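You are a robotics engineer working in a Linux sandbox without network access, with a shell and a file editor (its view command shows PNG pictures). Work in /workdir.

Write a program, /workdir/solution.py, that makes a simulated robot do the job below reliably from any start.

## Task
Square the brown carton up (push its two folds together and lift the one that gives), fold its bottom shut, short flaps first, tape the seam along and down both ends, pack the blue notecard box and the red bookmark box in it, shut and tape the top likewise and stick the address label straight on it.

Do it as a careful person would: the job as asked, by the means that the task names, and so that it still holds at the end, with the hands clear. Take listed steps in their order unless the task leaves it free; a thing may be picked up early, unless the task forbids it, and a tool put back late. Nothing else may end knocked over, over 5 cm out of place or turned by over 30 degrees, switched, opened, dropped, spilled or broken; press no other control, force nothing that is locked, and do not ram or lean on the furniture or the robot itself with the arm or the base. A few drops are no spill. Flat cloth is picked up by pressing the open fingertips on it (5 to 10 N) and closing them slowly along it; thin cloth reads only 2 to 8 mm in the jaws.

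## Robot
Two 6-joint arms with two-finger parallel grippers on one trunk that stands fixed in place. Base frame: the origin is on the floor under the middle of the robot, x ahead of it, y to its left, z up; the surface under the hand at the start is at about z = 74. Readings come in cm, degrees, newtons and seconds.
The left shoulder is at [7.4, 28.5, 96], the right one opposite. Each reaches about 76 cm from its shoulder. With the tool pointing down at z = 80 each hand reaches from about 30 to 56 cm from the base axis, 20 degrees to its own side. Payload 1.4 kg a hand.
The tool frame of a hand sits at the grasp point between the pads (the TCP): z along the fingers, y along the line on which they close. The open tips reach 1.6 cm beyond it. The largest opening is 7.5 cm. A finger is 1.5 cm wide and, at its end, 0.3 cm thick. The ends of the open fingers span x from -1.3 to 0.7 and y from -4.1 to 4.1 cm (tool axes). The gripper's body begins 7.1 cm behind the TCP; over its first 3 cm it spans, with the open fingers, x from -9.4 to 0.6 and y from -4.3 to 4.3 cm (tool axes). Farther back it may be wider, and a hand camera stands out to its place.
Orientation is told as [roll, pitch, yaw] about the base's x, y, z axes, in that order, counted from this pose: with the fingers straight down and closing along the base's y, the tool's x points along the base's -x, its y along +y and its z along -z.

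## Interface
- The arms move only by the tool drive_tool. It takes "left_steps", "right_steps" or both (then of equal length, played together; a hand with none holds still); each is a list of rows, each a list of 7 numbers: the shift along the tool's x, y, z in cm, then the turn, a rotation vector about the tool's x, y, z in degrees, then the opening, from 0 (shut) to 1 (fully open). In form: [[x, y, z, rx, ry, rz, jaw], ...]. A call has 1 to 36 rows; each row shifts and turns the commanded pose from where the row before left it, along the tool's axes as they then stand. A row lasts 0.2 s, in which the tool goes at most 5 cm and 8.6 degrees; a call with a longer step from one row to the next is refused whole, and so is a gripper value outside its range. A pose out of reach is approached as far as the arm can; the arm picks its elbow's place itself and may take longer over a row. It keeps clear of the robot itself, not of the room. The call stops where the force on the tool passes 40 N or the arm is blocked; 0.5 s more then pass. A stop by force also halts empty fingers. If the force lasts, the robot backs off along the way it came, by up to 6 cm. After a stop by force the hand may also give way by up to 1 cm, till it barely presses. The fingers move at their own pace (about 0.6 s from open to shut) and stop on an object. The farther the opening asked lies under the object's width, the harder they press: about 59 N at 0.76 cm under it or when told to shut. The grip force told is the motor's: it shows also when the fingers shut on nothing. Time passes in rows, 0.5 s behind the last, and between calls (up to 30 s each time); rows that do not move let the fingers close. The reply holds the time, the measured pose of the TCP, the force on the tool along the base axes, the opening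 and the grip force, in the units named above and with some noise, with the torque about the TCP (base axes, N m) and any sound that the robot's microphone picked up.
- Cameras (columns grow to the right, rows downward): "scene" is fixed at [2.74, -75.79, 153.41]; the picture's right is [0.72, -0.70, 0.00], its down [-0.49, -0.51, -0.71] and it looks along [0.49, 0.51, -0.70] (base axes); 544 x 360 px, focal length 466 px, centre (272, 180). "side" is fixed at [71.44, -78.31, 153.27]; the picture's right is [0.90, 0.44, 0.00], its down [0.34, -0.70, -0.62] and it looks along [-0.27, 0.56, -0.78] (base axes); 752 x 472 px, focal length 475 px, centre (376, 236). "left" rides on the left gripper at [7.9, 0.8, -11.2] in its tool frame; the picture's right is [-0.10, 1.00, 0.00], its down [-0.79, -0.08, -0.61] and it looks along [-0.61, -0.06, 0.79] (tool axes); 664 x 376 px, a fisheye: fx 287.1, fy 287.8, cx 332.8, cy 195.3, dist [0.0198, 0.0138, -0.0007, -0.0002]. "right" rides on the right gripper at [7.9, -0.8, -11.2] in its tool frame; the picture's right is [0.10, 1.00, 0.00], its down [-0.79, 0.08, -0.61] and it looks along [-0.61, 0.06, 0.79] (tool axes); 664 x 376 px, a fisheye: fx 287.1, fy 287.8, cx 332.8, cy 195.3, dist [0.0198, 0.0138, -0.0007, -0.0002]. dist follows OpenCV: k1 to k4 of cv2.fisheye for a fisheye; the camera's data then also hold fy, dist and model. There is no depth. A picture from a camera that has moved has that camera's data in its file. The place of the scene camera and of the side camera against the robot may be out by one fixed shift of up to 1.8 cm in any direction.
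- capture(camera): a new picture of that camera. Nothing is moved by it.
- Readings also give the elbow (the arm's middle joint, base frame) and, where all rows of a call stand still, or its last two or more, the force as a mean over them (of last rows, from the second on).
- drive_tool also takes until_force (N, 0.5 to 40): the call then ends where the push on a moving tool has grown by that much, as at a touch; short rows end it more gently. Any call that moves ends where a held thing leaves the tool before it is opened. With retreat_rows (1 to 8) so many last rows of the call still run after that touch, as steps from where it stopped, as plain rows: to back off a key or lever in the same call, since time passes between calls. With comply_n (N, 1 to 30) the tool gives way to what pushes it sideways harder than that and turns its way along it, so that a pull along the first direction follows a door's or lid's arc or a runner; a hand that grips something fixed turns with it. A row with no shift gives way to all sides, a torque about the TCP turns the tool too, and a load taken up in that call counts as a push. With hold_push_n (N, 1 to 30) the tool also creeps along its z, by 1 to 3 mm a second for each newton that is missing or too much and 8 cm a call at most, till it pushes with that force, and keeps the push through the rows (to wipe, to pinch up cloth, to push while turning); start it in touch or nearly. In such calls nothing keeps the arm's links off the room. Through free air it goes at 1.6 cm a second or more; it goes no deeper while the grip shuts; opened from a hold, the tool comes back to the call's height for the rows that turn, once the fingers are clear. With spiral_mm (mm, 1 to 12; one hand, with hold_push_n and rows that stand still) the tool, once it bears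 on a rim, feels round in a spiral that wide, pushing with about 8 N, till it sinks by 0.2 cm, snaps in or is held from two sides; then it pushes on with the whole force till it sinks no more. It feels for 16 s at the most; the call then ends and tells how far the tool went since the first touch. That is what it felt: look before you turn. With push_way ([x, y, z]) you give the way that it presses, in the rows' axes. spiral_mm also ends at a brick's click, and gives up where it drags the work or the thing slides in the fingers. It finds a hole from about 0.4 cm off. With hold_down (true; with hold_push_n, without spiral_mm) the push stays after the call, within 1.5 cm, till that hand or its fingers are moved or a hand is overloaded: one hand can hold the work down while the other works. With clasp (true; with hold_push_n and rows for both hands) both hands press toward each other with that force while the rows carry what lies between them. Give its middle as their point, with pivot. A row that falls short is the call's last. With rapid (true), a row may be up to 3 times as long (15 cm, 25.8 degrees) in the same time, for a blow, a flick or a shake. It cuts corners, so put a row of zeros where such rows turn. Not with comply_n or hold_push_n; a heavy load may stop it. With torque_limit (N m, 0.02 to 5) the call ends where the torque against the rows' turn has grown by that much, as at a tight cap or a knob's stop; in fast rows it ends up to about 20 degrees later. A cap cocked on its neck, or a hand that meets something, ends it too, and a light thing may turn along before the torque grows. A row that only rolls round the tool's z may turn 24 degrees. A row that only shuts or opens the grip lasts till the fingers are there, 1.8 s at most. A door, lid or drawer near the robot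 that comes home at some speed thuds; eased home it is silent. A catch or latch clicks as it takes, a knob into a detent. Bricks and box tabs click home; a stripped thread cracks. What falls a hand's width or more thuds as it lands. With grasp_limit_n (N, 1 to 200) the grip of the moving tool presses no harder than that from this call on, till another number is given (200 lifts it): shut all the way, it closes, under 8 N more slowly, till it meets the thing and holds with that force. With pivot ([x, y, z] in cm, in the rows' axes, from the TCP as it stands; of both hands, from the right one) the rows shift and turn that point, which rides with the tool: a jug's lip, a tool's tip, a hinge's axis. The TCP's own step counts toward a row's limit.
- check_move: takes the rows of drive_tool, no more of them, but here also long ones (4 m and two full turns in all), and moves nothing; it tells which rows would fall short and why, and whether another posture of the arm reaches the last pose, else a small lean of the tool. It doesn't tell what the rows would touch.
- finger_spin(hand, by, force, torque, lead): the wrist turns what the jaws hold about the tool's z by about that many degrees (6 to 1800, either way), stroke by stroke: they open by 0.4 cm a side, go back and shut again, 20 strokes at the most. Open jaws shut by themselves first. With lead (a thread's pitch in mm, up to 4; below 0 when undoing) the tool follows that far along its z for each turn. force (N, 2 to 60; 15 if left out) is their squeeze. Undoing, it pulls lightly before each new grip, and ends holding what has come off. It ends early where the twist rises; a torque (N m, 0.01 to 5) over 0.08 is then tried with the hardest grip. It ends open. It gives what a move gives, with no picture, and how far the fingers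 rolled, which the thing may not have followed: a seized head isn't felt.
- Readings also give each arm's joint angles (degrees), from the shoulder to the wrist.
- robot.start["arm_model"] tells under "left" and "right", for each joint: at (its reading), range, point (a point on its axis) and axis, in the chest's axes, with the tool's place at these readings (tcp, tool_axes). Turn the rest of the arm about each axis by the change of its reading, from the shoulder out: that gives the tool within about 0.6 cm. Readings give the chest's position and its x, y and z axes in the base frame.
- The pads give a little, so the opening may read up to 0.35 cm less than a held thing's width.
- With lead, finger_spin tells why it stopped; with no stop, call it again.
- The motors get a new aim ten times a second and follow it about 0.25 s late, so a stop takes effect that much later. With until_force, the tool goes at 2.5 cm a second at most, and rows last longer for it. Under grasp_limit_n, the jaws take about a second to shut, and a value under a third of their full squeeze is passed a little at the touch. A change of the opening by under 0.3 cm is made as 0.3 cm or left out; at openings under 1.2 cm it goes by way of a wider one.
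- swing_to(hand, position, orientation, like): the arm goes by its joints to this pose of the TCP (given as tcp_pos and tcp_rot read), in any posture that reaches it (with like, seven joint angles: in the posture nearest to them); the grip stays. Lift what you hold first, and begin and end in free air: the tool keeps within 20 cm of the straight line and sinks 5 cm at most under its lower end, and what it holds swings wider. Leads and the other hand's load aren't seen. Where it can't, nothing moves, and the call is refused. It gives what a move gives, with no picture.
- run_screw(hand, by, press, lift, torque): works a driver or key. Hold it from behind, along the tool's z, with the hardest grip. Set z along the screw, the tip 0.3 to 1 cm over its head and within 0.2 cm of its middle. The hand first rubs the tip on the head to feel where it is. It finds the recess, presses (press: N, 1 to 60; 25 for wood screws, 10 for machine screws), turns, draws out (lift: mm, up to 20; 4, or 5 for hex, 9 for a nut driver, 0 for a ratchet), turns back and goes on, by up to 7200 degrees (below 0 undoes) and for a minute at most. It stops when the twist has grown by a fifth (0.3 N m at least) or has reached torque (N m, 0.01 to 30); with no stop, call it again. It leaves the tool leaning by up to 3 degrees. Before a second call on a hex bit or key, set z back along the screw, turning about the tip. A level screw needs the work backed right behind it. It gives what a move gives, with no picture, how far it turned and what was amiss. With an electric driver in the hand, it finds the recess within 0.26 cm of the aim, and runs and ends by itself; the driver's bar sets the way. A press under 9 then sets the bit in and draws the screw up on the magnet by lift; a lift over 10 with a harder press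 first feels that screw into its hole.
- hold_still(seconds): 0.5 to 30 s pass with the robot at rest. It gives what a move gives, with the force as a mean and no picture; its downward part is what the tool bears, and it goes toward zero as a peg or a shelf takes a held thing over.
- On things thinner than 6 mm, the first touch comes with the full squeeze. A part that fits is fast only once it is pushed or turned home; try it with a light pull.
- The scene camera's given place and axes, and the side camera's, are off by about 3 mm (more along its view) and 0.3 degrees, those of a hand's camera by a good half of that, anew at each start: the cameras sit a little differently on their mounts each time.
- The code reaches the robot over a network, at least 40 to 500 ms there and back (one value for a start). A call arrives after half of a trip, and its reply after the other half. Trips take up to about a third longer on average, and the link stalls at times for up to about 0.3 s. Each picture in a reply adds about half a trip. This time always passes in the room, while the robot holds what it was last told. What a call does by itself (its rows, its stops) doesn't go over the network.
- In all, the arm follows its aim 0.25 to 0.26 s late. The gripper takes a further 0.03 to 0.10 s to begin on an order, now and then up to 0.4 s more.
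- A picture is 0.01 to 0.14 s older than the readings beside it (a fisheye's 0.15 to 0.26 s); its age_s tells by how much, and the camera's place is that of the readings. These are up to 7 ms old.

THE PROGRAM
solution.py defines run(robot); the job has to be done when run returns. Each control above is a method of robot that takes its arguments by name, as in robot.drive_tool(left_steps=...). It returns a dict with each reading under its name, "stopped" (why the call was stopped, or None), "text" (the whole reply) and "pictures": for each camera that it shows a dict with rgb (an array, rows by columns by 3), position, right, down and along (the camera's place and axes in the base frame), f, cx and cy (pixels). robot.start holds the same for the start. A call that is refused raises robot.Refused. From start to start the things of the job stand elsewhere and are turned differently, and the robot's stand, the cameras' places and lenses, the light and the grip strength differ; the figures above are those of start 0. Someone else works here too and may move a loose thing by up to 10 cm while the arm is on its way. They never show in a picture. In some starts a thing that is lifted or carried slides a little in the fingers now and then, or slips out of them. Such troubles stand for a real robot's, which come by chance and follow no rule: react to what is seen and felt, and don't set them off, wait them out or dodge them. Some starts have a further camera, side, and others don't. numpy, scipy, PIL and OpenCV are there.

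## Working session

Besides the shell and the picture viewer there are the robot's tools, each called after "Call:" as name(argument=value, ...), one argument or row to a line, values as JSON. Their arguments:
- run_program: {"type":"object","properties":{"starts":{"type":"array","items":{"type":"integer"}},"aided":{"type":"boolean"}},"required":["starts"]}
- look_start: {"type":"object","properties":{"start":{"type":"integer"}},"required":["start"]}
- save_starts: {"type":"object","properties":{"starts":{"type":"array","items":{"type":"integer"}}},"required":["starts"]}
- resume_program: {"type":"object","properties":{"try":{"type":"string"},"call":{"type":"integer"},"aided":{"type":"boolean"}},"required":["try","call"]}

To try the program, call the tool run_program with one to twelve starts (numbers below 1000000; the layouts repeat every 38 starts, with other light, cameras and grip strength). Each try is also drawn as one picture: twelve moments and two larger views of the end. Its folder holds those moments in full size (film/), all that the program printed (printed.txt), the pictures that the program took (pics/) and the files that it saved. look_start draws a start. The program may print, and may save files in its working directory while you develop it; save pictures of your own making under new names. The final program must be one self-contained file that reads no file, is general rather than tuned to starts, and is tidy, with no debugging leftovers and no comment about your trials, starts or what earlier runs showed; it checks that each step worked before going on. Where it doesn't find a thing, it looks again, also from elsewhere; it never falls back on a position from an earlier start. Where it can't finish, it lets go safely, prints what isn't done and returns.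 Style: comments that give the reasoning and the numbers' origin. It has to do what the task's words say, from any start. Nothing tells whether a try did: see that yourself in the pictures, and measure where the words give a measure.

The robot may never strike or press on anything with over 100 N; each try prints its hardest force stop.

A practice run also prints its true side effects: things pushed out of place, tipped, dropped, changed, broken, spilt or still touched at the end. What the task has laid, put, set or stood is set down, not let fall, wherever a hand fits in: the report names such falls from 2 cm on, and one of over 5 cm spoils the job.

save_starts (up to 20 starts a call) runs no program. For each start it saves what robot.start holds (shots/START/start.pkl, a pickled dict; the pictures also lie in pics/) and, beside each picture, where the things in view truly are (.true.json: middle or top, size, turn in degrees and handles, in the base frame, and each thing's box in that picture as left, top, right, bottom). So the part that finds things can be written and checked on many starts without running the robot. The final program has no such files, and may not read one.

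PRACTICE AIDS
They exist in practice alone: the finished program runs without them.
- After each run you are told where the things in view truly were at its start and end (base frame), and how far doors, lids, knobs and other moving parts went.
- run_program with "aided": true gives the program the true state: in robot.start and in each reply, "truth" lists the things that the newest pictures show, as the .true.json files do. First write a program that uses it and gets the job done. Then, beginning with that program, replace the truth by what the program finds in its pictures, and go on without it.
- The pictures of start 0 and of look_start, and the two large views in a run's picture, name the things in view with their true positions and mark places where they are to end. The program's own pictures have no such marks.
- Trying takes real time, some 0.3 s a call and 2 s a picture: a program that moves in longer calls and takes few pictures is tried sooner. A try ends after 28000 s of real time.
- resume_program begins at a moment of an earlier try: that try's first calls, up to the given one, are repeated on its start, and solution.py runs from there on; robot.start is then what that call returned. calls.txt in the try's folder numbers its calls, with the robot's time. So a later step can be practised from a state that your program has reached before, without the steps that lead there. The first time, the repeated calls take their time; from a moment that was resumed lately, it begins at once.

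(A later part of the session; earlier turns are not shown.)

```bash
cd /workdir && cat src/90_job.py
```

```text
# ---------------------------------------------------------------- the job

def free_hands(work):
    """After a mishap: put back what a hand still carries, let go of all else, and draw the hands back."""
    arms = work.arms
    for hand in HANDS:
        now, (thing, grip) = arms.measured(hand), work.carried.get(hand, (None, None))
        if thing and abs(arms.width(hand) - grip.width) < 0.7:
            now.jaw = 0
        else:
            if thing:
                fallen = grip.held(thing, now)
                work.note(laid(thing, *fallen.place[:2], fallen.yaw))
            work.unload(hand)
            now.jaw = min(1, now.jaw + 0.2) if arms.width(hand) > 0.1 else 0
            arms.move(options={"grasp_limit_n": 200}, **{hand: now})
        ways = (now.backed(back).shifted(up * Z) for back, up in ((5, 3), (0, 7), (5, 0), (2, 1), (0, 0)))
        arms.move(step=1.5, **{hand: next((aim for aim in ways if slack(arms.joints(hand, aim)) > 1), now)})
    for hand in sorted(HANDS, key=work.carried.__contains__):
        if hand in work.carried:
            thing, grip = work.carried[hand]
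            work.travel(thing.name, **{hand: grip.aim(thing).shifted(5 * Z)})
            put(work, hand, thing, seated(work, hand, thing, grip))
        work.rest(hand)


def recover(work):
    """Free the hands, and look for what they had carried."""
    carried = [(hand, thing.name) for hand, (thing, _) in work.carried.items()]
    free_hands(work)
    for hand, name in carried:
        # The carton is light and may have been knocked aside.
        work.inspect()
        work.look_for(hand, name)


def persist(work, step, *arguments, tries=5):
    """Each step goes by where things were last seen, so after a mishap it is simply taken again."""
    for done in range(tries):
        try:
            if done:
                recover(work)
            return step(work, *arguments)
        except Failed as failure:
            if done == tries - 1:
                raise
            print(f"Trying again: {failure}")


def attempt(work, action, *arguments):
    """For an action that is followed by a look at the carton, which shows what a mishap has left."""
    try:
        action(work, *arguments)
    except Failed as failure:
        print(f"Looking again: {failure}")
        free_hands(work)


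def square(work):
    for push in (17, 24):
        attempt(work, bring_flat)
        attempt(work, square_up, push)
        if work.inspect(corner=12, otherwise=[opened(work.carton, FLAT)]).corner > 65:
            return
    raise Failed("the carton does not stay open")


def closing_spots(work):
    return product(work.edge + np.arange(10, 30, 2), range(-26, -3, 2), (130, 124, 118, 135))


def rooms_to_tape(work, carton):
    yield work.ease(replace(carton, upper=SHUT), without=[GUN.name], loads={"right": TAPING.load(GUN)},
                    right=rolling(carton, TAPING, TAPE_RUN))
    yield hold_for(work, carton)[1] - 0.7


def closing_place(work, also, on_flaps):
    """A place for the standing carton at which it can be folded and taped."""
    def rate(carton):
        shut, taping = replace(carton, upper=SHUT), rooms_to_tape(work, carton)
        yield 2 * work.over_table(carton.box().corners()) + 2
        yield work.gap_round(carton, GUN.name)
        yield next(taping)
        yield work.ease(shut, right=on_both_shorts(carton)) + 1
        yield from (short_style(work, hand, carton, carton)[1] for hand in HANDS)
        yield from (long_style(work, carton, hand)[1] + 0.5 * (hand == "right") for hand in HANDS)
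        yield from taping
        if on_flaps:
            yield from (clasp_style(work, hand, [shut])[1] + 1.5 for hand in HANDS)
        yield from also(carton)

    usual = standing_carton((41 if on_flaps else 44, -17), 130, on_flaps)
    return choose_place("close the carton", usual, closing_spots(work), rate)


def erect(work, place_for):
    lying = work.carton
    attempt(work, stand_up, place_for)
    check(work.inspect(corner=12, otherwise=[lying]).turn[2, 2] > 0.9, "the carton does not stand")


def close_shorts(work, on_flaps):
    found = work.carton
    goal = found if on_flaps else closing_place(work, lambda place: [work.passage(sliding(found, place))], False)
    attempt(work, fold_shorts, goal)
    # From above, a flap inside the carton shows its angle only to some 20 degrees.
    felt, seen = work.carton.upper, work.inspect(corner=8, flaps=(8, 8, 3, 3)).upper
    upper = np.where(np.abs(seen - felt) < (35, 35, 0, 0), felt, seen)
    check(work.note(replace(work.carton, upper=upper)).upper[:2].min() > 65, "the short flaps have not gone in")


def close_longs(work):
    attempt(work, fold_longs)
    folded = [replace(work.carton, upper=AJAR * (1, 1, *which)) for which in ((1, 1), (1, 0), (0, 1))]
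    check(work.inspect(flaps=(2, 2, 6, 6), otherwise=folded).upper[2:].min() > 25, "a long flap has sprung back")


def tape(work):
    for strips in range(4):
        ready_gun(work)
        if work.carton.upper[NEAR] > 80:
            work.inspect()
            # Glare can hide a quarter of the tape on the seam; a strip that breaks off leaves an end bare too.
            if np.less(gaps_in_tape(work), (0.35, 0.15, 0.15)).all():
                return
            # Without the tape the flaps may have risen again.
            work.note(replace(work.carton, upper=AJAR))
        check(strips < 3, "the tape does not stick")
        if least(rooms_to_tape(work, work.carton)) <= NO_ROOM:
            # The carton has been pushed away from its place.
            attempt(work, slide, "tape the carton", closing_spots(work), partial(rooms_to_tape, work))
            check(least(rooms_to_tape(work, work.inspect()), -3) > -3, "there is no room to tape the carton")
        tape_seam(work)


STEPS = (("finding the things", survey),
         ("moving the tape gun aside", clear_gun),
         ("making room", clear_goods),
         ("squaring the carton up", square),
         ("standing it bottom up", erect, partial(closing_place, on_flaps=True)),
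         ("folding the bottom's short flaps", close_shorts, True),
         ("folding the bottom's long flaps", close_longs),
         ("taping the bottom", tape),
         ("tipping the carton over", lay_down),
         ("standing it upright", erect, packing_place),
         *((f"packing the {good.name}", pack, good) for good in GOODS),
         ("folding the top's short flaps", close_shorts, False),
         ("folding the top's long flaps", close_longs),
         ("taping the top", tape),
         ("sticking the label on", stick_label),
         ("pressing the label down", press_label),
         ("putting the tape gun back", return_gun),
         ("checking the label", check_label))


def run(robot):
    work = Work(robot)
    for done, (_, step, *arguments) in enumerate(STEPS):
        try:
            persist(work, step, *arguments)
        except Exception as failure:
            # Whatever it was, the hands still have to let go.
            print(f"Stopped: {failure}. Not done: {', '.join(what for what, *_ in STEPS[done:])}.")
            break
    try:
        free_hands(work)
    except (Failed, robot.Refused) as failure:
        print(f"The hands are not clear: {failure}.")
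```

```bash
cd /workdir && cat src/10_arm.py
```

```text
# ---------------------------------------------------------------- the arms

# Lengths and limits as robot.start["arm_model"] gives them. The joints are counted alike for
# both arms: heading, shoulder, elbow, wrist pitch, wrist yaw (0 = straight), roll.
UPPER_ARM, FOREARM, ELBOW_SET, WRIST_LINK = 26.4, 25.23, 13.76, 7.42
TCP_FROM_WRIST = vec(4.46, 0, 16.6)
LOWEST = vec(-140, -88, 15, -88, -88, -118)
HIGHEST = vec(140, 118, 175, 88, 88, 118)
# N cm per degree: how far the joints trail their command under a load.
STIFFNESS = vec(140, 140, 140, 18, 18, 18)
# Beyond that, gears and links give by this share more, which the readings do not show.
UNREAD_GIVE = 0.046
TIP = vec(0, 0, 1.6)
OPENING = 7.5
# The beam that carries the arms, and the mast on it.
TRUNK = (Box(vec(0, 0, 84), np.eye(3), vec(15, 45, 5)), Box(vec(-6, 0, 130), np.eye(3), vec(4, 4, 45)))


@dataclass
class Mount:
    """Where an arm's shoulder stands, how it leans, and by how much each joint's reading is off."""
    place: np.ndarray
    turn: np.ndarray = field(default_factory=lambda: np.eye(3))
    offsets: np.ndarray = field(default_factory=lambda: np.zeros(6))


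# What the robot believes of itself; its readings and commands are in these terms.
BELIEVED = {"left": Mount(vec(6, 30, 96)), "right": Mount(vec(6, -30, 96))}


def joints_for(mount, place, turn):
    """The joint angles for one pose of the TCP or a whole array of them."""
    x, y, height = ((place - turn @ TCP_FROM_WRIST - mount.place) @ mount.turn).T
    swing, turn = np.arctan2(y, x), mount.turn.T @ turn
    # The tool's axes by their parts outwards from the shoulder, sideways and up.
    out = turn[..., 0, :].T * np.cos(swing) + turn[..., 1, :].T * np.sin(swing)
    side = turn[..., 1, :].T * np.cos(swing) - turn[..., 0, :].T * np.sin(swing)
    up = turn[..., 2, :].T
    pitch, yaw = np.arctan2(out[2], -up[2]), np.arcsin(np.clip(side[2], -1, 1))
    back = -out * np.cos(pitch) - up * np.sin(pitch)
    reach, height = np.hypot(x, y) - 2 - WRIST_LINK * np.sin(pitch), height + WRIST_LINK * np.cos(pitch)
    span = (reach ** 2 + height ** 2 - UPPER_ARM ** 2 - FOREARM ** 2) / (2 * UPPER_ARM * FOREARM)
    bend = np.arccos(np.clip(span, -1, 1))
    lean = np.arctan2(reach, height) - np.arctan2(FOREARM * np.sin(bend), UPPER_ARM + FOREARM * np.cos(bend))
    q = np.degrees([swing, lean, bend, np.pi - pitch - lean - bend, yaw, np.arctan2(-back[1], back[0])])
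    return q.T + vec(0, 0, ELBOW_SET, -ELBOW_SET, 0, 0) - mount.offsets


def slack(q):
    """Degrees left to the nearest joint limit; below 0 the pose is out of reach."""
    return np.minimum(q - LOWEST, HIGHEST - q).min(axis=-1)


class Posture:
    """Where the links are, for one set of joint angles or a whole array of them."""

    def __init__(self, mount, q):
        a = np.moveaxis(q + mount.offsets, -1, 0)[..., None]
        ahead, left, up = mount.turn.T
        out = ahead * cos(a[0]) + left * sin(a[0])
        side = cross(up, out)

        def in_plane(from_up):
            return out * sin(from_up) + up * cos(from_up)

        self.root = mount.place
        self.shoulder = mount.place + 2 * out
        self.elbow = self.shoulder + UPPER_ARM * in_plane(a[1])
        self.forearm_root = self.elbow + 6 * in_plane(a[1] + a[2] - 90)
        self.knuckle = self.elbow + FOREARM * in_plane(a[1] + a[2] - ELBOW_SET)
        link = in_plane(a[1] + a[2] + a[3])
        self.front = in_plane(a[1] + a[2] + a[3] - 90)
        self.wrist = self.knuckle + WRIST_LINK * link
        z = link * cos(a[4]) + side * sin(a[4])
        x = -self.front * cos(a[5]) - cross(z, self.front) * sin(a[5])
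        self.turn = np.stack([x, cross(z, x), z], axis=-1)
        self.place = self.wrist + self.turn @ TCP_FROM_WRIST
        self.joint_axes = (up, side, side, side, self.front, z)

    def torques(self, force, point):
        pivots = (self.root, self.shoulder, self.elbow, self.knuckle, self.wrist, self.wrist)
        return vec([axis @ cross(point - pivot, force) for axis, pivot in zip(self.joint_axes, pivots)])

    def sag(self):
        """How far the arm's own weight turns each joint without its reading showing it."""
        weights = ((13, (self.shoulder + self.elbow) / 2, 2), (12, (self.elbow + self.knuckle) / 2, 3),
                   (4, self.wrist, 4), (10, self.wrist + self.turn @ vec(1, 0, 5), 6))
        torque = sum(self.torques(-weight * Z, point) * (np.arange(6) < joints)
                     for weight, point, joints in weights)
        return UNREAD_GIVE * torque / STIFFNESS

    def balls(self, in_hand):
        """Centres and radii of balls that fill the arm; in_hand lists those of the tool."""
        links = [(self.shoulder + (self.elbow - self.shoulder) * k, 4.5) for k in (0.3, 0.55, 0.8, 1)]
        links += [(self.forearm_root + (self.knuckle - self.forearm_root) * k, 3.8)
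                  for k in np.linspace(0, 1, 6)]
        links += [(self.wrist + 6 * self.front, 4.3), (self.knuckle + 4 * self.front, 3)]
        held = self.place[..., None, :] + in_hand[:, :3] @ np.swapaxes(self.turn, -1, -2)
        centres = np.concatenate([np.stack([c for c, _ in links], axis=-2), held], axis=-2)
        return centres, np.r_[[r for _, r in links], in_hand[:, 3]]


@lru_cache
def hand_balls(jaw):
    """The gripper as balls (x, y, z, radius in the tool frame): wedge fingers, body, camera."""
    gap = jaw * OPENING / 2
    balls = [(-4.46, 0, z, 3.2) for z in (-11, -14, -17)]
    balls += [(2, 0, -12.5, 1), (4.5, 0, -12.5, 1), (8.3, 0, -12.6, 2.1)]
    balls += [(x, y, -8.6, 1.9) for x in (-7.9, -4.4, -0.9) for y in (-2.8, 2.8)]
    balls += [(x, y, -7.7, 0.8) for x in (-8.8, -6.1, -2.7, 0) for y in (-3.7, 3.7)]
    for s in (-1, 1):
        balls += [(-0.2, s * (gap + 0.15), 0.9, 0.7), (-0.6, s * (gap + 0.3), -0.8, 1.1)]
        balls += [(x, s * (0.8 * gap + 0.5), -3, 1.3) for x in (-0.6, -2.6)]
        balls += [(x, s * (0.6 * gap + 0.9), -5.6, 1.5) for x in (-0.8, -4.4)]
    return vec(balls)


# So many of an arm's balls come before those of the fingers.
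ABOVE_FINGERS = 32


def gaps_to(balls, boxes):
    """The gap to each part of the trunk and to each box."""
    centres, radii = balls
    # The first two balls, next to the shoulder, always lie close to the trunk.
    gaps = [(box.distance(centres[..., 2:, :]) - radii[2:]).min(axis=-1) for box in TRUNK]
    return vec(gaps + [(box.distance(centres) - radii).min(axis=-1) for box in boxes])


def gap_between(first, second):
    apart = np.linalg.norm(first[0][..., None, :] - second[0][..., None, :, :], axis=-1)
    return (apart - first[1][:, None] - second[1]).min(axis=(-1, -2))


def other_than(hand):
    return HANDS[hand == "left"]


@dataclass
class Aim:
    """A pose for the TCP, the jaws' opening, and a force to exert through a point in the tool's frame."""
    place: np.ndarray
    turn: np.ndarray
    jaw: float = None
    force: np.ndarray = field(default_factory=lambda: np.zeros(3))
    contact: np.ndarray = field(default_factory=TIP.copy)

    def shifted(self, by):
        return replace(self, place=self.place + by)

    def backed(self, by):
        return Aim(self.place - by * self.turn[:, 2], self.turn, self.jaw)

    def lifted(self, by):
        """Open fingers leave a thing upwards, unless one of them is under it."""
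        return self.shifted(by * Z) if abs(self.turn[2, 1]) < 0.4 else self.backed(by)

    def towards(self, other, k):
        return Aim(self.place + k * (other.place - self.place),
                   self.turn @ turned(k * turn_of(self.turn.T @ other.turn)),
                   other.jaw, self.force + k * (other.force - self.force), other.contact)

    @property
    def tip(self):
        return self.place + self.turn @ TIP


def tips_at(point, turn, jaw=None, force=(0, 0, 0)):
    return Aim(point - turn @ TIP, turn, jaw, vec(force))


@dataclass
class Load:
    """What a hand carries, in its tool frame."""
    weight: float = 0.0
    centre: np.ndarray = field(default_factory=lambda: np.zeros(3))
    balls: np.ndarray = field(default_factory=lambda: np.zeros((0, 4)))


class Arms:
    """Moves the arms to absolute poses, allowing for their softness and keeping clear of things."""

    def __init__(self, robot):
        self.robot = robot
        self.reply = robot.start
        self.mount = dict(BELIEVED)
        self.load = {hand: Load() for hand in HANDS}
        self.command = {hand: self.reading(hand) for hand in HANDS}
        self.aim = {hand: self.measured(hand) for hand in HANDS}
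        self.random = np.random.default_rng(0)
        self.heard = ""
        # Hands whose command is known only roughly, as the robot has cut their rows short.
        self.adrift = set()

    def reading(self, hand):
        turn = Rotation.from_euler("xyz", self.reply[hand + "_tcp_rot"], degrees=True).as_matrix()
        return Aim(vec(self.reply[hand + "_tcp_pos"]), turn @ DOWN, min(1.0, self.width(hand) / OPENING))

    def bent_joints(self, hand, reading):
        """The joint angles behind a reading, with what they give unseen under weight and load."""
        q, commanded = (joints_for(BELIEVED[hand], a.place, a.turn) for a in (reading, self.command[hand]))
        return q + Posture(BELIEVED[hand], q).sag() + UNREAD_GIVE * (q - commanded)

    def measured(self, hand):
        """Where the tool truly is."""
        reading = self.reading(hand)
        posture = Posture(self.mount[hand], self.bent_joints(hand, reading))
        return Aim(posture.place, posture.turn, reading.jaw)

    def width(self, hand):
        return max(0.0, self.reply[hand + "_grip_width"])

    def joints(self, hand, aim=None):
        """The joint angles for an aim, the present one if none is given, or for a list of them."""
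        aim = aim or self.aim[hand]
        if isinstance(aim, list):
            aim = Aim(vec([one.place for one in aim]), vec([one.turn for one in aim]))
        return joints_for(self.mount[hand], aim.place, aim.turn)

    def command_for(self, hand, aim, load=None):
        """The joints are springs: to exert a force, command them that far beyond the pose."""
        q = self.joints(hand, aim)
        # A joint that stops a few degrees short does less harm than a move that is given up halfway.
        if slack(q) < -7:
            raise Failed(f"the {hand} hand cannot reach {aim.place.round()}")
        posture, load = Posture(self.mount[hand], q), load or self.load[hand]
        torque = posture.torques(aim.force, aim.place + aim.turn @ aim.contact)
        torque += posture.torques(load.weight * Z, aim.place + aim.turn @ load.centre)
        q = q - posture.sag() + (1 + UNREAD_GIVE) * torque / STIFFNESS
        posture = Posture(BELIEVED[hand], np.clip(q, LOWEST + 1.5, HIGHEST - 1.5))
        return Aim(posture.place, posture.turn, aim.jaw)

    def move(self, step=2.0, turn=6.0, options=None, **ways):
        """Run through lists of aims, one list a hand, together; False if the robot stopped early."""
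        ways = {hand: way if isinstance(way, list) else [way] for hand, way in ways.items()}
        rows = {hand: [] for hand in ways}
        last = {hand: (self.aim[hand], self.command[hand]) for hand in ways}
        for aims in zip(*ways.values()):
            new, count = {}, 1
            for hand, aim in zip(ways, aims):
                aim = replace(aim, jaw=last[hand][0].jaw) if aim.jaw is None else aim
                new[hand] = (aim, self.command_for(hand, aim))
                before, after = last[hand][1], new[hand][1]
                count = max(count, np.linalg.norm(after.place - before.place) / step,
                            np.linalg.norm(turn_of(before.turn.T @ after.turn)) / turn)
            count = int(np.ceil(count - 1e-6))
            for hand in ways:
                rows[hand] += [tuple(a.towards(b, k / count) for a, b in zip(last[hand], new[hand]))
                               for k in range(1, count + 1)]
            last = new
        for first in range(0, len(rows[hand]), 36):
            pressing = {other: aim for other, aim in self.aim.items() if other not in ways and aim.force.any()}
            if self.send({hand: r[first:first + 36] for hand, r in rows.items()}, options or {}):
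                continue
            stop = self.reply["stopped"] or ""
            if "left the tool" not in stop:
                return False
            if any(self.load[hand].weight for hand in ways if hand in stop or len(ways) == 1):
                raise Slipped(stop)
            # The robot also says so when card that lay between open fingers moves away.
            row = re.search(r"row (\d+)", stop)
            done = min(first + (int(row[1]) if row else 36), len(rows[hand]) - 1)
            ways = {hand: [aim for aim, _ in r[done:]] for hand, r in rows.items()}
            return self.move(step, turn, options, **ways, **{h: [aim] * len(ways[hand]) for h, aim in pressing.items()})
        return True

    def send(self, rows, options):
        steps = {}
        for hand, pairs in rows.items():
            steps[hand + "_steps"] = []
            for aim, command in pairs:
                before = self.command[hand]
                row = [*((command.place - before.place) @ before.turn),
                       *turn_of(before.turn.T @ command.turn), command.jaw]
                steps[hand + "_steps"].append([float(v) for v in row])
                self.aim[hand], self.command[hand] = aim, command
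        self.reply = self.robot.drive_tool(**steps, **options)
        self.heard += str(self.reply.get("heard") or "")
        self.adrift |= {hand for hand in rows if any(key.startswith(hand + " hand out of reach") for key in self.reply)}
        if self.reply["stopped"]:
            # After a stop the robot counts its rows from where the tools stand.
            self.adrift = set(HANDS)
            for hand in HANDS:
                self.command[hand] = replace(self.reading(hand), jaw=self.aim[hand].jaw)
                self.aim[hand] = replace(self.measured(hand), jaw=self.aim[hand].jaw)
        return not self.reply["stopped"]

    def anchor(self, hand):
        """Rows are relative, so an error in the command would stay. In free air, give it absolutely."""
        command = self.command[hand]
        angles = Rotation.from_matrix(command.turn @ DOWN).as_euler("xyz", degrees=True)
        with suppress(self.robot.Refused):
            self.reply = self.robot.swing_to(hand=hand, position=command.place.tolist(), orientation=angles.tolist(),
                                             like=self.reply[hand + "_joint angles"])
            self.adrift.discard(hand)

    def grip(self, hand, jaw, **options):
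        """Open or shut the jaws and return what they then hold."""
        self.move(options=options, **{hand: replace(self.aim[hand], jaw=jaw)})
        return self.width(hand)

    def balls(self, hand, q, jaw=None, load=None):
        in_hand = hand_balls(self.aim[hand].jaw if jaw is None else jaw)
        return Posture(self.mount[hand], q).balls(np.r_[in_hand, (load or self.load[hand]).balls])

    def commanded_balls(self, hand, way, load=None):
        """The arm along a way as the robot sees it when it keeps its arms apart: at its commands."""
        commands = [self.command_for(hand, aim, load) for aim in way]
        q = joints_for(BELIEVED[hand], vec([one.place for one in commands]), vec([one.turn for one in commands]))
        return Posture(BELIEVED[hand], q).balls(hand_balls(0))

    def gaps(self, hand, q, boxes, jaw=None):
        """The gaps between that arm, at joint angles q, and the trunk, the boxes and its twin."""
        balls, other = self.balls(hand, q, jaw), other_than(hand)
        return np.r_[gaps_to(balls, boxes), [gap_between(balls, self.balls(other, self.joints(other)))]]

    def clearance(self, hand, q, boxes, jaw=None):
        return self.gaps(hand, q, boxes, jaw).min(axis=0)

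    def ease(self, boxes, touched=(), loads=None, **ways):
        """The room in cm that the ways would leave; 4 degrees of a joint or 0.5 cm of reach count as 1.

        The fingers and their load may meet the touched boxes, and the hand come 2 cm closer to them.
        """
        room, balls = np.inf, []
        for hand, way in ways.items():
            way = way if isinstance(way, list) else [way]
            q = self.joints(hand, way)
            unreached = (UPPER_ARM + FOREARM) * (1 - cos((q[:, 2].min() - ELBOW_SET) / 2))
            room = min(room, slack(q).min() / 4, 2 * unreached)
            if room < 0:
                return room - 5
            centres, radii = self.balls(hand, q, max(aim.jaw or 0 for aim in way), (loads or {}).get(hand))
            balls.append((centres, radii))
            room = min(room, gaps_to(balls[-1], boxes).min(),
                       gaps_to((centres[:, :ABOVE_FINGERS], radii[:ABOVE_FINGERS] - 2), touched).min())
        return min(room, gap_between(*balls).min()) if len(balls) == 2 else room

    def route(self, hand, goal, boxes, jaw, margin):
        """Joint-space corners of a short way to the goal that keeps the margin, or None."""
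        start = self.joints(hand)
        lever = vec(1, 1, 0.8, 0.5, 0.45, 0.3)
        ends = [(q, self.gaps(hand, q, boxes, jaw)[:, None] - 0.3) for q in (start, goal)]

        def length(a, b):
            return np.linalg.norm((a - b) * lever, axis=-1)

        def free(a, b):
            q = np.linspace(a, b, int(length(a, b) / 2.5) + 2)
            # Close to its ends the way may pass each thing as closely as they do.
            need = np.min([gaps + 0.12 * length(q, end) for end, gaps in ends], axis=0)
            return (self.gaps(hand, q, boxes, jaw) >= np.minimum(need, margin)).all()

        if free(start, goal):
            return [start, goal]
        for spread in (15, 8, 30, 45):
            mix = self.random.uniform(-0.1, 1.1, (400, 1))
            if spread < 10:
                # Out of a narrow place the way often leads by a point close to it.
                mix = mix.round()
            via = start + mix * (goal - start) + self.random.normal(0, spread, (400, 6))
            via = via[slack(via) > 6]
            via = via[self.clearance(hand, via, boxes, jaw) > margin]
            via = via[np.argsort(length(via, start) + length(via, goal))][:70]
            near, far = [], []
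            for q in via:
                from_start, to_goal = free(start, q), free(q, goal)
                if from_start and to_goal:
                    return [start, q, goal]
                near += [q] * bool(from_start)
                far += [q] * bool(to_goal)
            pairs = sorted(((a, b) for a in near for b in far),
                           key=lambda p: length(start, p[0]) + length(*p) + length(p[1], goal))
            for a, b in pairs[:80]:
                if free(a, b):
                    return [start, a, b, goal]
        return None

    def travel(self, hand, aim, boxes):
        """Go through free air to the aim."""
        goal = self.joints(hand, aim)
        if slack(goal) < 0:
            raise Failed(f"the {hand} hand cannot reach {aim.place.round()}")
        jaw = self.aim[hand].jaw if aim.jaw is None else aim.jaw
        widest = max(jaw, self.aim[hand].jaw)
        for _ in range(3):
            # The tool cuts corners and trails its command by up to 2 cm in a quick move.
            corners = self.route(hand, goal, boxes, widest, 3) or self.route(hand, goal, boxes, widest, 1)
            if corners is None:
                continue
            q = np.concatenate([np.linspace(a, b, 2 * int(np.abs(a - b).max() / 4) + 3)[1:]
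                                for a, b in zip(corners, corners[1:])])
            # A row for every 4 degrees of a joint, and close to things for every 2.
            kept = (np.arange(len(q)) % 2 == 1) | (self.clearance(hand, q, boxes, widest) < 4.5)
            posture = Posture(self.mount[hand], q[kept])
            if self.move(step=4.5, turn=8.4, **{hand: [Aim(p, t, jaw) for p, t in zip(posture.place, posture.turn)]}):
                if hand in self.adrift or np.linalg.norm(self.measured(hand).place - aim.place) > 1.5:
                    self.anchor(hand)
                return
        raise Failed(f"the {hand} hand finds no free way to {aim.place.round()}")
```

```bash
cd /workdir && cat src/40_room.py
```

```text
# ---------------------------------------------------------------- the workplace

def table_top(views):
    """The table as a box: only at its height do all pictures show the same mottling."""
    patterns, bare = vec([mottling(view) for view in views]).swapaxes(0, 1)
    squares = (patterns ** 2).sum(axis=0)
    shared, whole = (cv2.blur(a, (7, 7)) for a in (patterns.sum(axis=0) ** 2 - squares,
                                                   squares * (bare.sum(axis=0) - 1)))
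    alike = shared > 0.6 * whole + 1e-4
    rows, columns = (np.flatnonzero(alike.sum(axis=k) > 12 * PER_CM) for k in (1, 0))
    low, high = PLAN[rows[0], columns[0]] - 10 * Z, PLAN[rows[-1], columns[-1]]
    return Box((low + high) / 2, np.eye(3), (high - low) / 2)


def leaflet_at(foot):
    """The sheet rises 26.5 cm over 19.3 cm; the wedge under it is taken to be full."""
    turn = turned(Z * wrap(foot.yaw, 180)) @ turned(Y * -54)
    sheet = brick("leaflet", None, (33, 43, 12))
    return replace(sheet, place=foot.place + turn @ vec(15.5, 0, -6), turn=turn)


def feeder_under(label):
    """The label sticks out of its feeder towards the robot."""
    yaw = wrap(label.yaw + 90, 180)
    return FEEDER.slid((*(label.place + 3.5 * level(yaw))[:2], yaw))


def alike(first, second, cm, degrees):
    return (np.linalg.norm(first.place - second.place) < cm
            and np.linalg.norm(turn_of(first.turn @ second.turn.T)) < degrees)


def facing_as(thing, other):
    """The thing, turned end for end if it then lies more like the other."""
    return thing.slid((0, 0, 180 * (abs(wrap(thing.yaw - other.yaw)) > 90)))


def laid(thing, x, y, yaw):
    return thing.slid((x - thing.place[0], y - thing.place[1], yaw - thing.yaw))


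# Places and ways are rated by the room that they leave. The balls and boxes that stand for the
# arms and things are a little larger than those, so anything above this will do.
NO_ROOM = -1


def least(rooms, floor=NO_ROOM):
    """A rating gives one room or yields several; those after the first below the floor are spared."""
    room = np.inf
    for one in [rooms] if np.isscalar(rooms) else rooms:
        room = min(room, one)
        if room <= floor:
            break
    return room


def roomiest(candidates, rate, ample=2.0):
    """The first candidate that leaves ample room, or else the one that leaves the most, and that room."""
    best, most = None, -np.inf
    for candidate in candidates:
        room = least(rate(candidate), max(most, NO_ROOM))
        if room > most:
            best, most = candidate, room
        if room >= ample:
            break
    return best, most


def choose(what, candidates, rate, ample=2.0):
    best, room = roomiest(candidates, rate, ample)
    check(room > NO_ROOM, f"there is no room to {what}")
    return best


def best_place(thing, spots, rate, ample=2.0):
    """The thing at the nearest spot (x, y, yaw) with ample room, or else near the roomiest; and that room."""
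    spots = sorted(map(vec, spots), key=lambda s: np.linalg.norm(wrap(s - (*thing.place[:2], thing.yaw)) * (1, 1, 0.25)))
    nudges = np.r_[np.zeros((1, 3)), np.diag((1, 1, 3)), -np.diag((1, 1, 3))]
    for _ in range(5):
        spot, room = roomiest(spots, lambda spot: rate(laid(thing, *spot)), ample)
        spots = spot + nudges
    return laid(thing, *spot), room


def choose_place(what, thing, spots, rate):
    place, room = best_place(thing, spots, rate)
    check(room > NO_ROOM, f"there is no room to {what}")
    return place


def check(condition, complaint):
    if not condition:
        raise Failed(complaint)


def apart(first, second):
    """The gap between two boxes along the axis that parts them best; below 0 they overlap."""
    ways = np.c_[first.axes, second.axes].T
    reach = sum(np.abs(ways @ box.axes) @ box.half for box in (first, second))
    return (np.abs(ways @ (first.centre - second.centre)) - reach).max()


# Out of the other arm's way, with the hand high beside the trunk.
REST = vec(-50, -20, 125, 75, 0, 0)
# In the tool's frame: the middle of the part of the picture that the fingers leave free.
GAZE = unit((-0.25, 0, 0.97))


class Work:
    """The robot with all that it has found out about the table and the things on it."""

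    def __init__(self, robot):
        self.robot = robot
        self.arms = Arms(robot)
        self.eyes = Eyes(robot, self.arms)
        self.table = None
        self.things = {}
        # Each thing's place when first taken; for each laden hand, the thing as it lay and the grip.
        self.homes, self.carried = {}, {}

    @property
    def carton(self):
        return self.things["carton"]

    @property
    def edge(self):
        return self.table.centre[0] - self.table.half[0]

    def note(self, thing):
        self.things[thing.name] = thing
        return thing

    def unload(self, hand):
        self.carried.pop(hand, None)
        self.arms.load[hand] = Load()

    def supposing(self, thing):
        """The same workplace with the thing elsewhere, to plan ahead in."""
        supposed = copy(self)
        supposed.things = {**self.things, thing.name: thing}
        return supposed

    def boxes(self, *without):
        """What the arms keep clear of. A wall may stand behind the table and at its right end."""
        if self.table is None:
            # Until it has been seen: anything up to 9 cm tall on the table, 32 cm out of reach.
            return [on_table((60, 0), 0, (84, 240, 9)), on_table((85, 0), 0, (36, 240, 32))]
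        walls = [Box(self.table.centre + way * (self.table.half + 22), np.eye(3), 200 - 180 * np.abs(way))
                 for way in (X, -Y)]
        things = [thing.box() for name, thing in self.things.items() if name not in without]
        return walls + things + [self.table] * ("table" not in without)

    def ease(self, *touched, loads=None, without=(), **ways):
        """The room that the ways leave; the fingers may meet the table and the things given."""
        boxes = self.boxes("table", *without, *(thing.name for thing in touched))
        return self.arms.ease(boxes, [self.table, *(thing.box() for thing in touched)], loads, **ways)

    def gap_round(self, thing, *without):
        """The gap that the thing would keep from the others."""
        box = thing.box()
        return min(apart(box, other) for other in self.boxes("table", thing.name, *without))

    def passage(self, poses):
        """The room that a thing keeps on its way. A tight place at the start is no reason to stay there."""
        return min(map(self.gap_round, poses[1:])) + 1.5 + max(0, 1 - self.gap_round(poses[0]))

    def over_table(self, points):
        """How far the points lie inside the table's outline."""
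        return (self.table.half - np.abs(vec(points) - self.table.centre))[..., :2].min()

    def travel(self, *without, **aims):
        """Bring the hands to their aims, one after the other, clearing the way where needed."""
        def gap(hand):
            return self.arms.clearance(hand, self.arms.joints(hand, aims[hand]), [], aims[hand].jaw)

        for hand in sorted(aims, key=gap, reverse=True):
            other = other_than(hand)
            arrived = other in aims and np.allclose(self.arms.aim[other].place, aims[other].place, atol=0.1)
            if gap(hand) < 4 and not arrived and not self.arms.aim[other].force.any():
                self.rest(other)
            self.arms.travel(hand, aims[hand], self.boxes(*without))

    def rest(self, *hands):
        for hand in hands:
            posture = Posture(self.arms.mount[hand], REST * MIRROR[hand])
            self.arms.travel(hand, Aim(posture.place, posture.turn), self.boxes())

    def picture(self, *cameras):
        # A hand's picture is up to 0.26 s old, so the arms have to be at rest before it.
        self.arms.reply = self.robot.hold_still(seconds=0.5)
        return [self.eyes.take(camera) for camera in cameras]

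    def outlooks(self, hand, point, distance, tilts):
        """Poses from which the hand's camera sees the point, those near the present one first."""
        camera, aims = self.eyes.seat[hand][0], []
        for towards, tilt, roll in product(range(-90, 91, 15), tilts, (0, -50, 50)):
            turn = pointing(towards + (-30 if hand == "left" else 30), tilt, roll) @ axes(GAZE, X).T
            aims.append(Aim(point - turn @ (distance * GAZE + camera), turn))
        now = self.arms.joints(hand)
        return sorted(aims, key=lambda aim: np.linalg.norm(self.arms.joints(hand, aim) - now))

    def look_at(self, hand, point, distance, tilts=(20, 40), facing=Z):
        """Take a picture from where the hand's camera has a free view of a point on a face."""
        other = other_than(hand)
        twin, radii = self.arms.balls(other, self.arms.joints(other))

        def rate(aim):
            line = np.linspace(aim.place + aim.turn @ self.eyes.seat[hand][0], point, 8)[:6]
            free = (np.linalg.norm(line[:, None] - twin, axis=-1) - radii).min() - 3
            return min(free, self.arms.ease(self.boxes(), **{hand: aim, other: self.arms.aim[other]}))

        aims = [aim for aim in self.outlooks(hand, point, distance, tilts) if aim.turn @ GAZE @ facing < -0.4]
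        aim, room = roomiest(aims, rate, ample=4)
        if room < 1:
            # The other cameras have to do.
            self.rest(hand)
            return []
        self.travel(**{hand: aim})
        return self.picture(hand)

    def sights(self, thing, views, radius=None):
        """The best few sights of the thing, where it is thought to be."""
        box = thing.box()
        # The label is seen against its feeder or the carton; all else may hide a thing or pass for it.
        behind = (FEEDER.name, "carton") if thing.name == LABEL.name else ()
        others = [other for name, other in self.things.items() if name not in (thing.name, *behind)]
        sights = [Sight(view, box.centre, radius or np.linalg.norm(box.half) + 3, thing.material, self.table, others)
                  for view in views if (box.centre - view.place) @ view.turn[:, 2] > 0]
        parts = thing.parts()
        return sorted(sights, key=lambda s: -s.weight * np.abs(s.votes * s.cover(parts)).sum())[:5]

    def fit(self, thing, views, shape=None, spread=(1, 1, 5), share=0.15):
        """The thing as the pictures show it, or None if it is not about where it was thought."""
        thing = best_fit(self.sights(thing, views), shape or thing.slid, vec(spread))
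        return thing if self.match(thing, views, share) > 0.4 else None

    def match(self, thing, views, share=0.15):
        """How well the pictures agree with the thing, provided that they show that share of it."""
        match, seen = agreement(self.sights(thing, views), thing.parts())
        return match if seen > share else 0

    def spot(self, thing, views):
        """Roughly where on the whole table the thing is."""
        others = [other for name, other in self.things.items() if name not in (thing.name, FEEDER.name)]
        return search_plan(views, thing, self.table, others)

    def search(self, thing, views):
        return self.fit(self.spot(thing, views), views)

    def fallen_gun(self, views):
        """A gun that has been dropped may lie on either face, stand on its edge or lean on something."""
        flats = [self.spot(replace(GUN, turn=turned(X * over)), views) for over in (0, 180)]
        roll = self.spot(ANY_ROLL, views).place
        sights = [sight for place in (roll, flats[1].place) for sight in self.sights(replace(GUN, place=place), views, 24)]
        guns = (replace(GUN, place=roll - turn @ ROLL, turn=turn) for turn in Rotation.random(1500, 0).as_matrix())
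        guns = sorted((gun for gun in guns if gun.parts()[1][:, 2].min() > TABLE - 2), key=partial(score, sights))[-4:]
        # Lying on a face is by far the likeliest, so it wins unless another posture is clearly better.
        fits = [(best_fit(sights, gun.slid, vec(1.5, 1.5, 6)), 1.08) for gun in flats]
        fits += [(best_fit(sights, gun.tumbled, vec(1.5, 1.5, 1.5, 12, 12, 12)), 1) for gun in guns]
        gun = max(fits, key=lambda fit: score(sights, fit[0]) * fit[1])[0]
        return gun if self.match(gun, views) > 0.5 else None

    def sweep(self, postures=SURVEY):
        """Pictures of the whole table from both hands and the fixed cameras."""
        views = []
        for hand in HANDS:
            self.rest(other_than(hand))
            for q in postures * MIRROR[hand]:
                if self.table is None or self.arms.clearance(hand, q, self.boxes()) > 3:
                    posture = Posture(self.arms.mount[hand], q)
                    self.arms.travel(hand, Aim(posture.place, posture.turn, 0), self.boxes())
                    views += self.picture(hand)
        self.rest(hand)
        return views + self.picture(*self.eyes.fixed)

    def inspect(self, corner=2, flaps=(), otherwise=()):
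        """Look at the carton and fit its place and turn, and within those spreads its corner and upper flaps.

        If it is not about where it was thought, it is looked for all over, also in the other postures.
        """
        views = [view for hand in HANDS for view in self.look_at(hand, self.carton.box().centre, 38)]
        views += self.picture(*self.eyes.fixed)

        def fitted(carton, spread):
            return best_fit(self.sights(carton, views), carton.bent, vec(spread, spread, 4, corner, *flaps))

        def likeliest(cartons):
            # Scores can be compared only within the same sights.
            return max(cartons, key=partial(score, [sight for one in cartons for sight in self.sights(one, views, 26)]))

        postures = (self.carton, *otherwise)
        best = likeliest([fitted(posture, 1.5) for posture in postures])
        if self.match(best, views) < 0.9:
            # Its two ends look alike, so it is taken to have turned by the smaller angle.
            spotted = (facing_as(self.spot(posture, views), posture) for posture in postures)
            best = likeliest([best, *(fitted(rough, 2.5) for rough in spotted)])
        check(self.match(best, views) > 0.7, "the carton is not as it should be")
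        return self.note(best)

    def find(self, thing, views):
        """The thing where it now is: near its known place, else anywhere in these or new pictures."""
        found = self.fit(thing, views)
        if not found or self.match(found, views) < 0.75:
            if thing.name == GUN.name:
                return self.find_gun(views)
            found = max(filter(None, (found, self.search(thing, views))), default=None,
                        key=lambda one: self.match(one, views))
        found = found or self.search(thing, self.sweep())
        check(found, f"the {thing.name} is not to be seen")
        # End for end a plain box is the same.
        return self.note(facing_as(found, thing))

    def find_gun(self, views):
        """A few pictures do for a gun that is as expected or plainly lies flat; else it takes a look from all round."""
        gun, known = self.fallen_gun(views), self.things[GUN.name]
        if not (gun and (alike(gun, known, 1.5, 8) or gun.turn[2, 2] > 0.999 and self.match(gun, views) > 0.75)):
            self.note(gun or known)
            gun = self.fallen_gun(views + self.sweep())
        check(gun, "the tape gun is not to be seen")
        return self.note(gun)

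    def look_for(self, hand, name):
        """Find a thing that has been dropped."""
        self.rest(hand)
        views = self.picture(*self.eyes.fixed) + self.look_at(hand, self.things[name].place, 45)
        return self.find_gun(views) if name == GUN.name else self.find(self.things[name], views)


def survey(work):
    """Calibrate the arms and cameras, and find the table and all things on it."""
    views = work.sweep()
    matches, error = calibrate(work.eyes, views)
    # A good fit has over a thousand matches that agree to about 0.03 of a pixel's angle times 100.
    check(matches > 300 and error < 0.1, "the arms could not be calibrated on the table's pattern")
    for hand in HANDS:
        work.arms.aim[hand] = work.arms.measured(hand)
    work.table = table_top(views)
    work.things = {}
    foot = work.search(LEAFLET_FOOT, views)
    if foot:
        work.note(leaflet_at(foot))
    for thing in (GUN, *GOODS, LABEL, lying_carton((0, 0), 0, FLAT)):
        found = work.search(thing, views) or work.search(thing, work.sweep())
        check(found, f"the {thing.name} is not to be seen")
        work.note(found)
    work.note(feeder_under(work.things[LABEL.name]))
    # End for end the flat carton has the same outline but for the slits between its flaps.
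    sights = work.sights(work.carton, views)
    work.note(max((best_fit(sights, work.carton.slid((0, 0, turn)).slid, vec(0.5, 0.5, 2)) for turn in (0, 180)),
                  key=partial(score, sights)))
```

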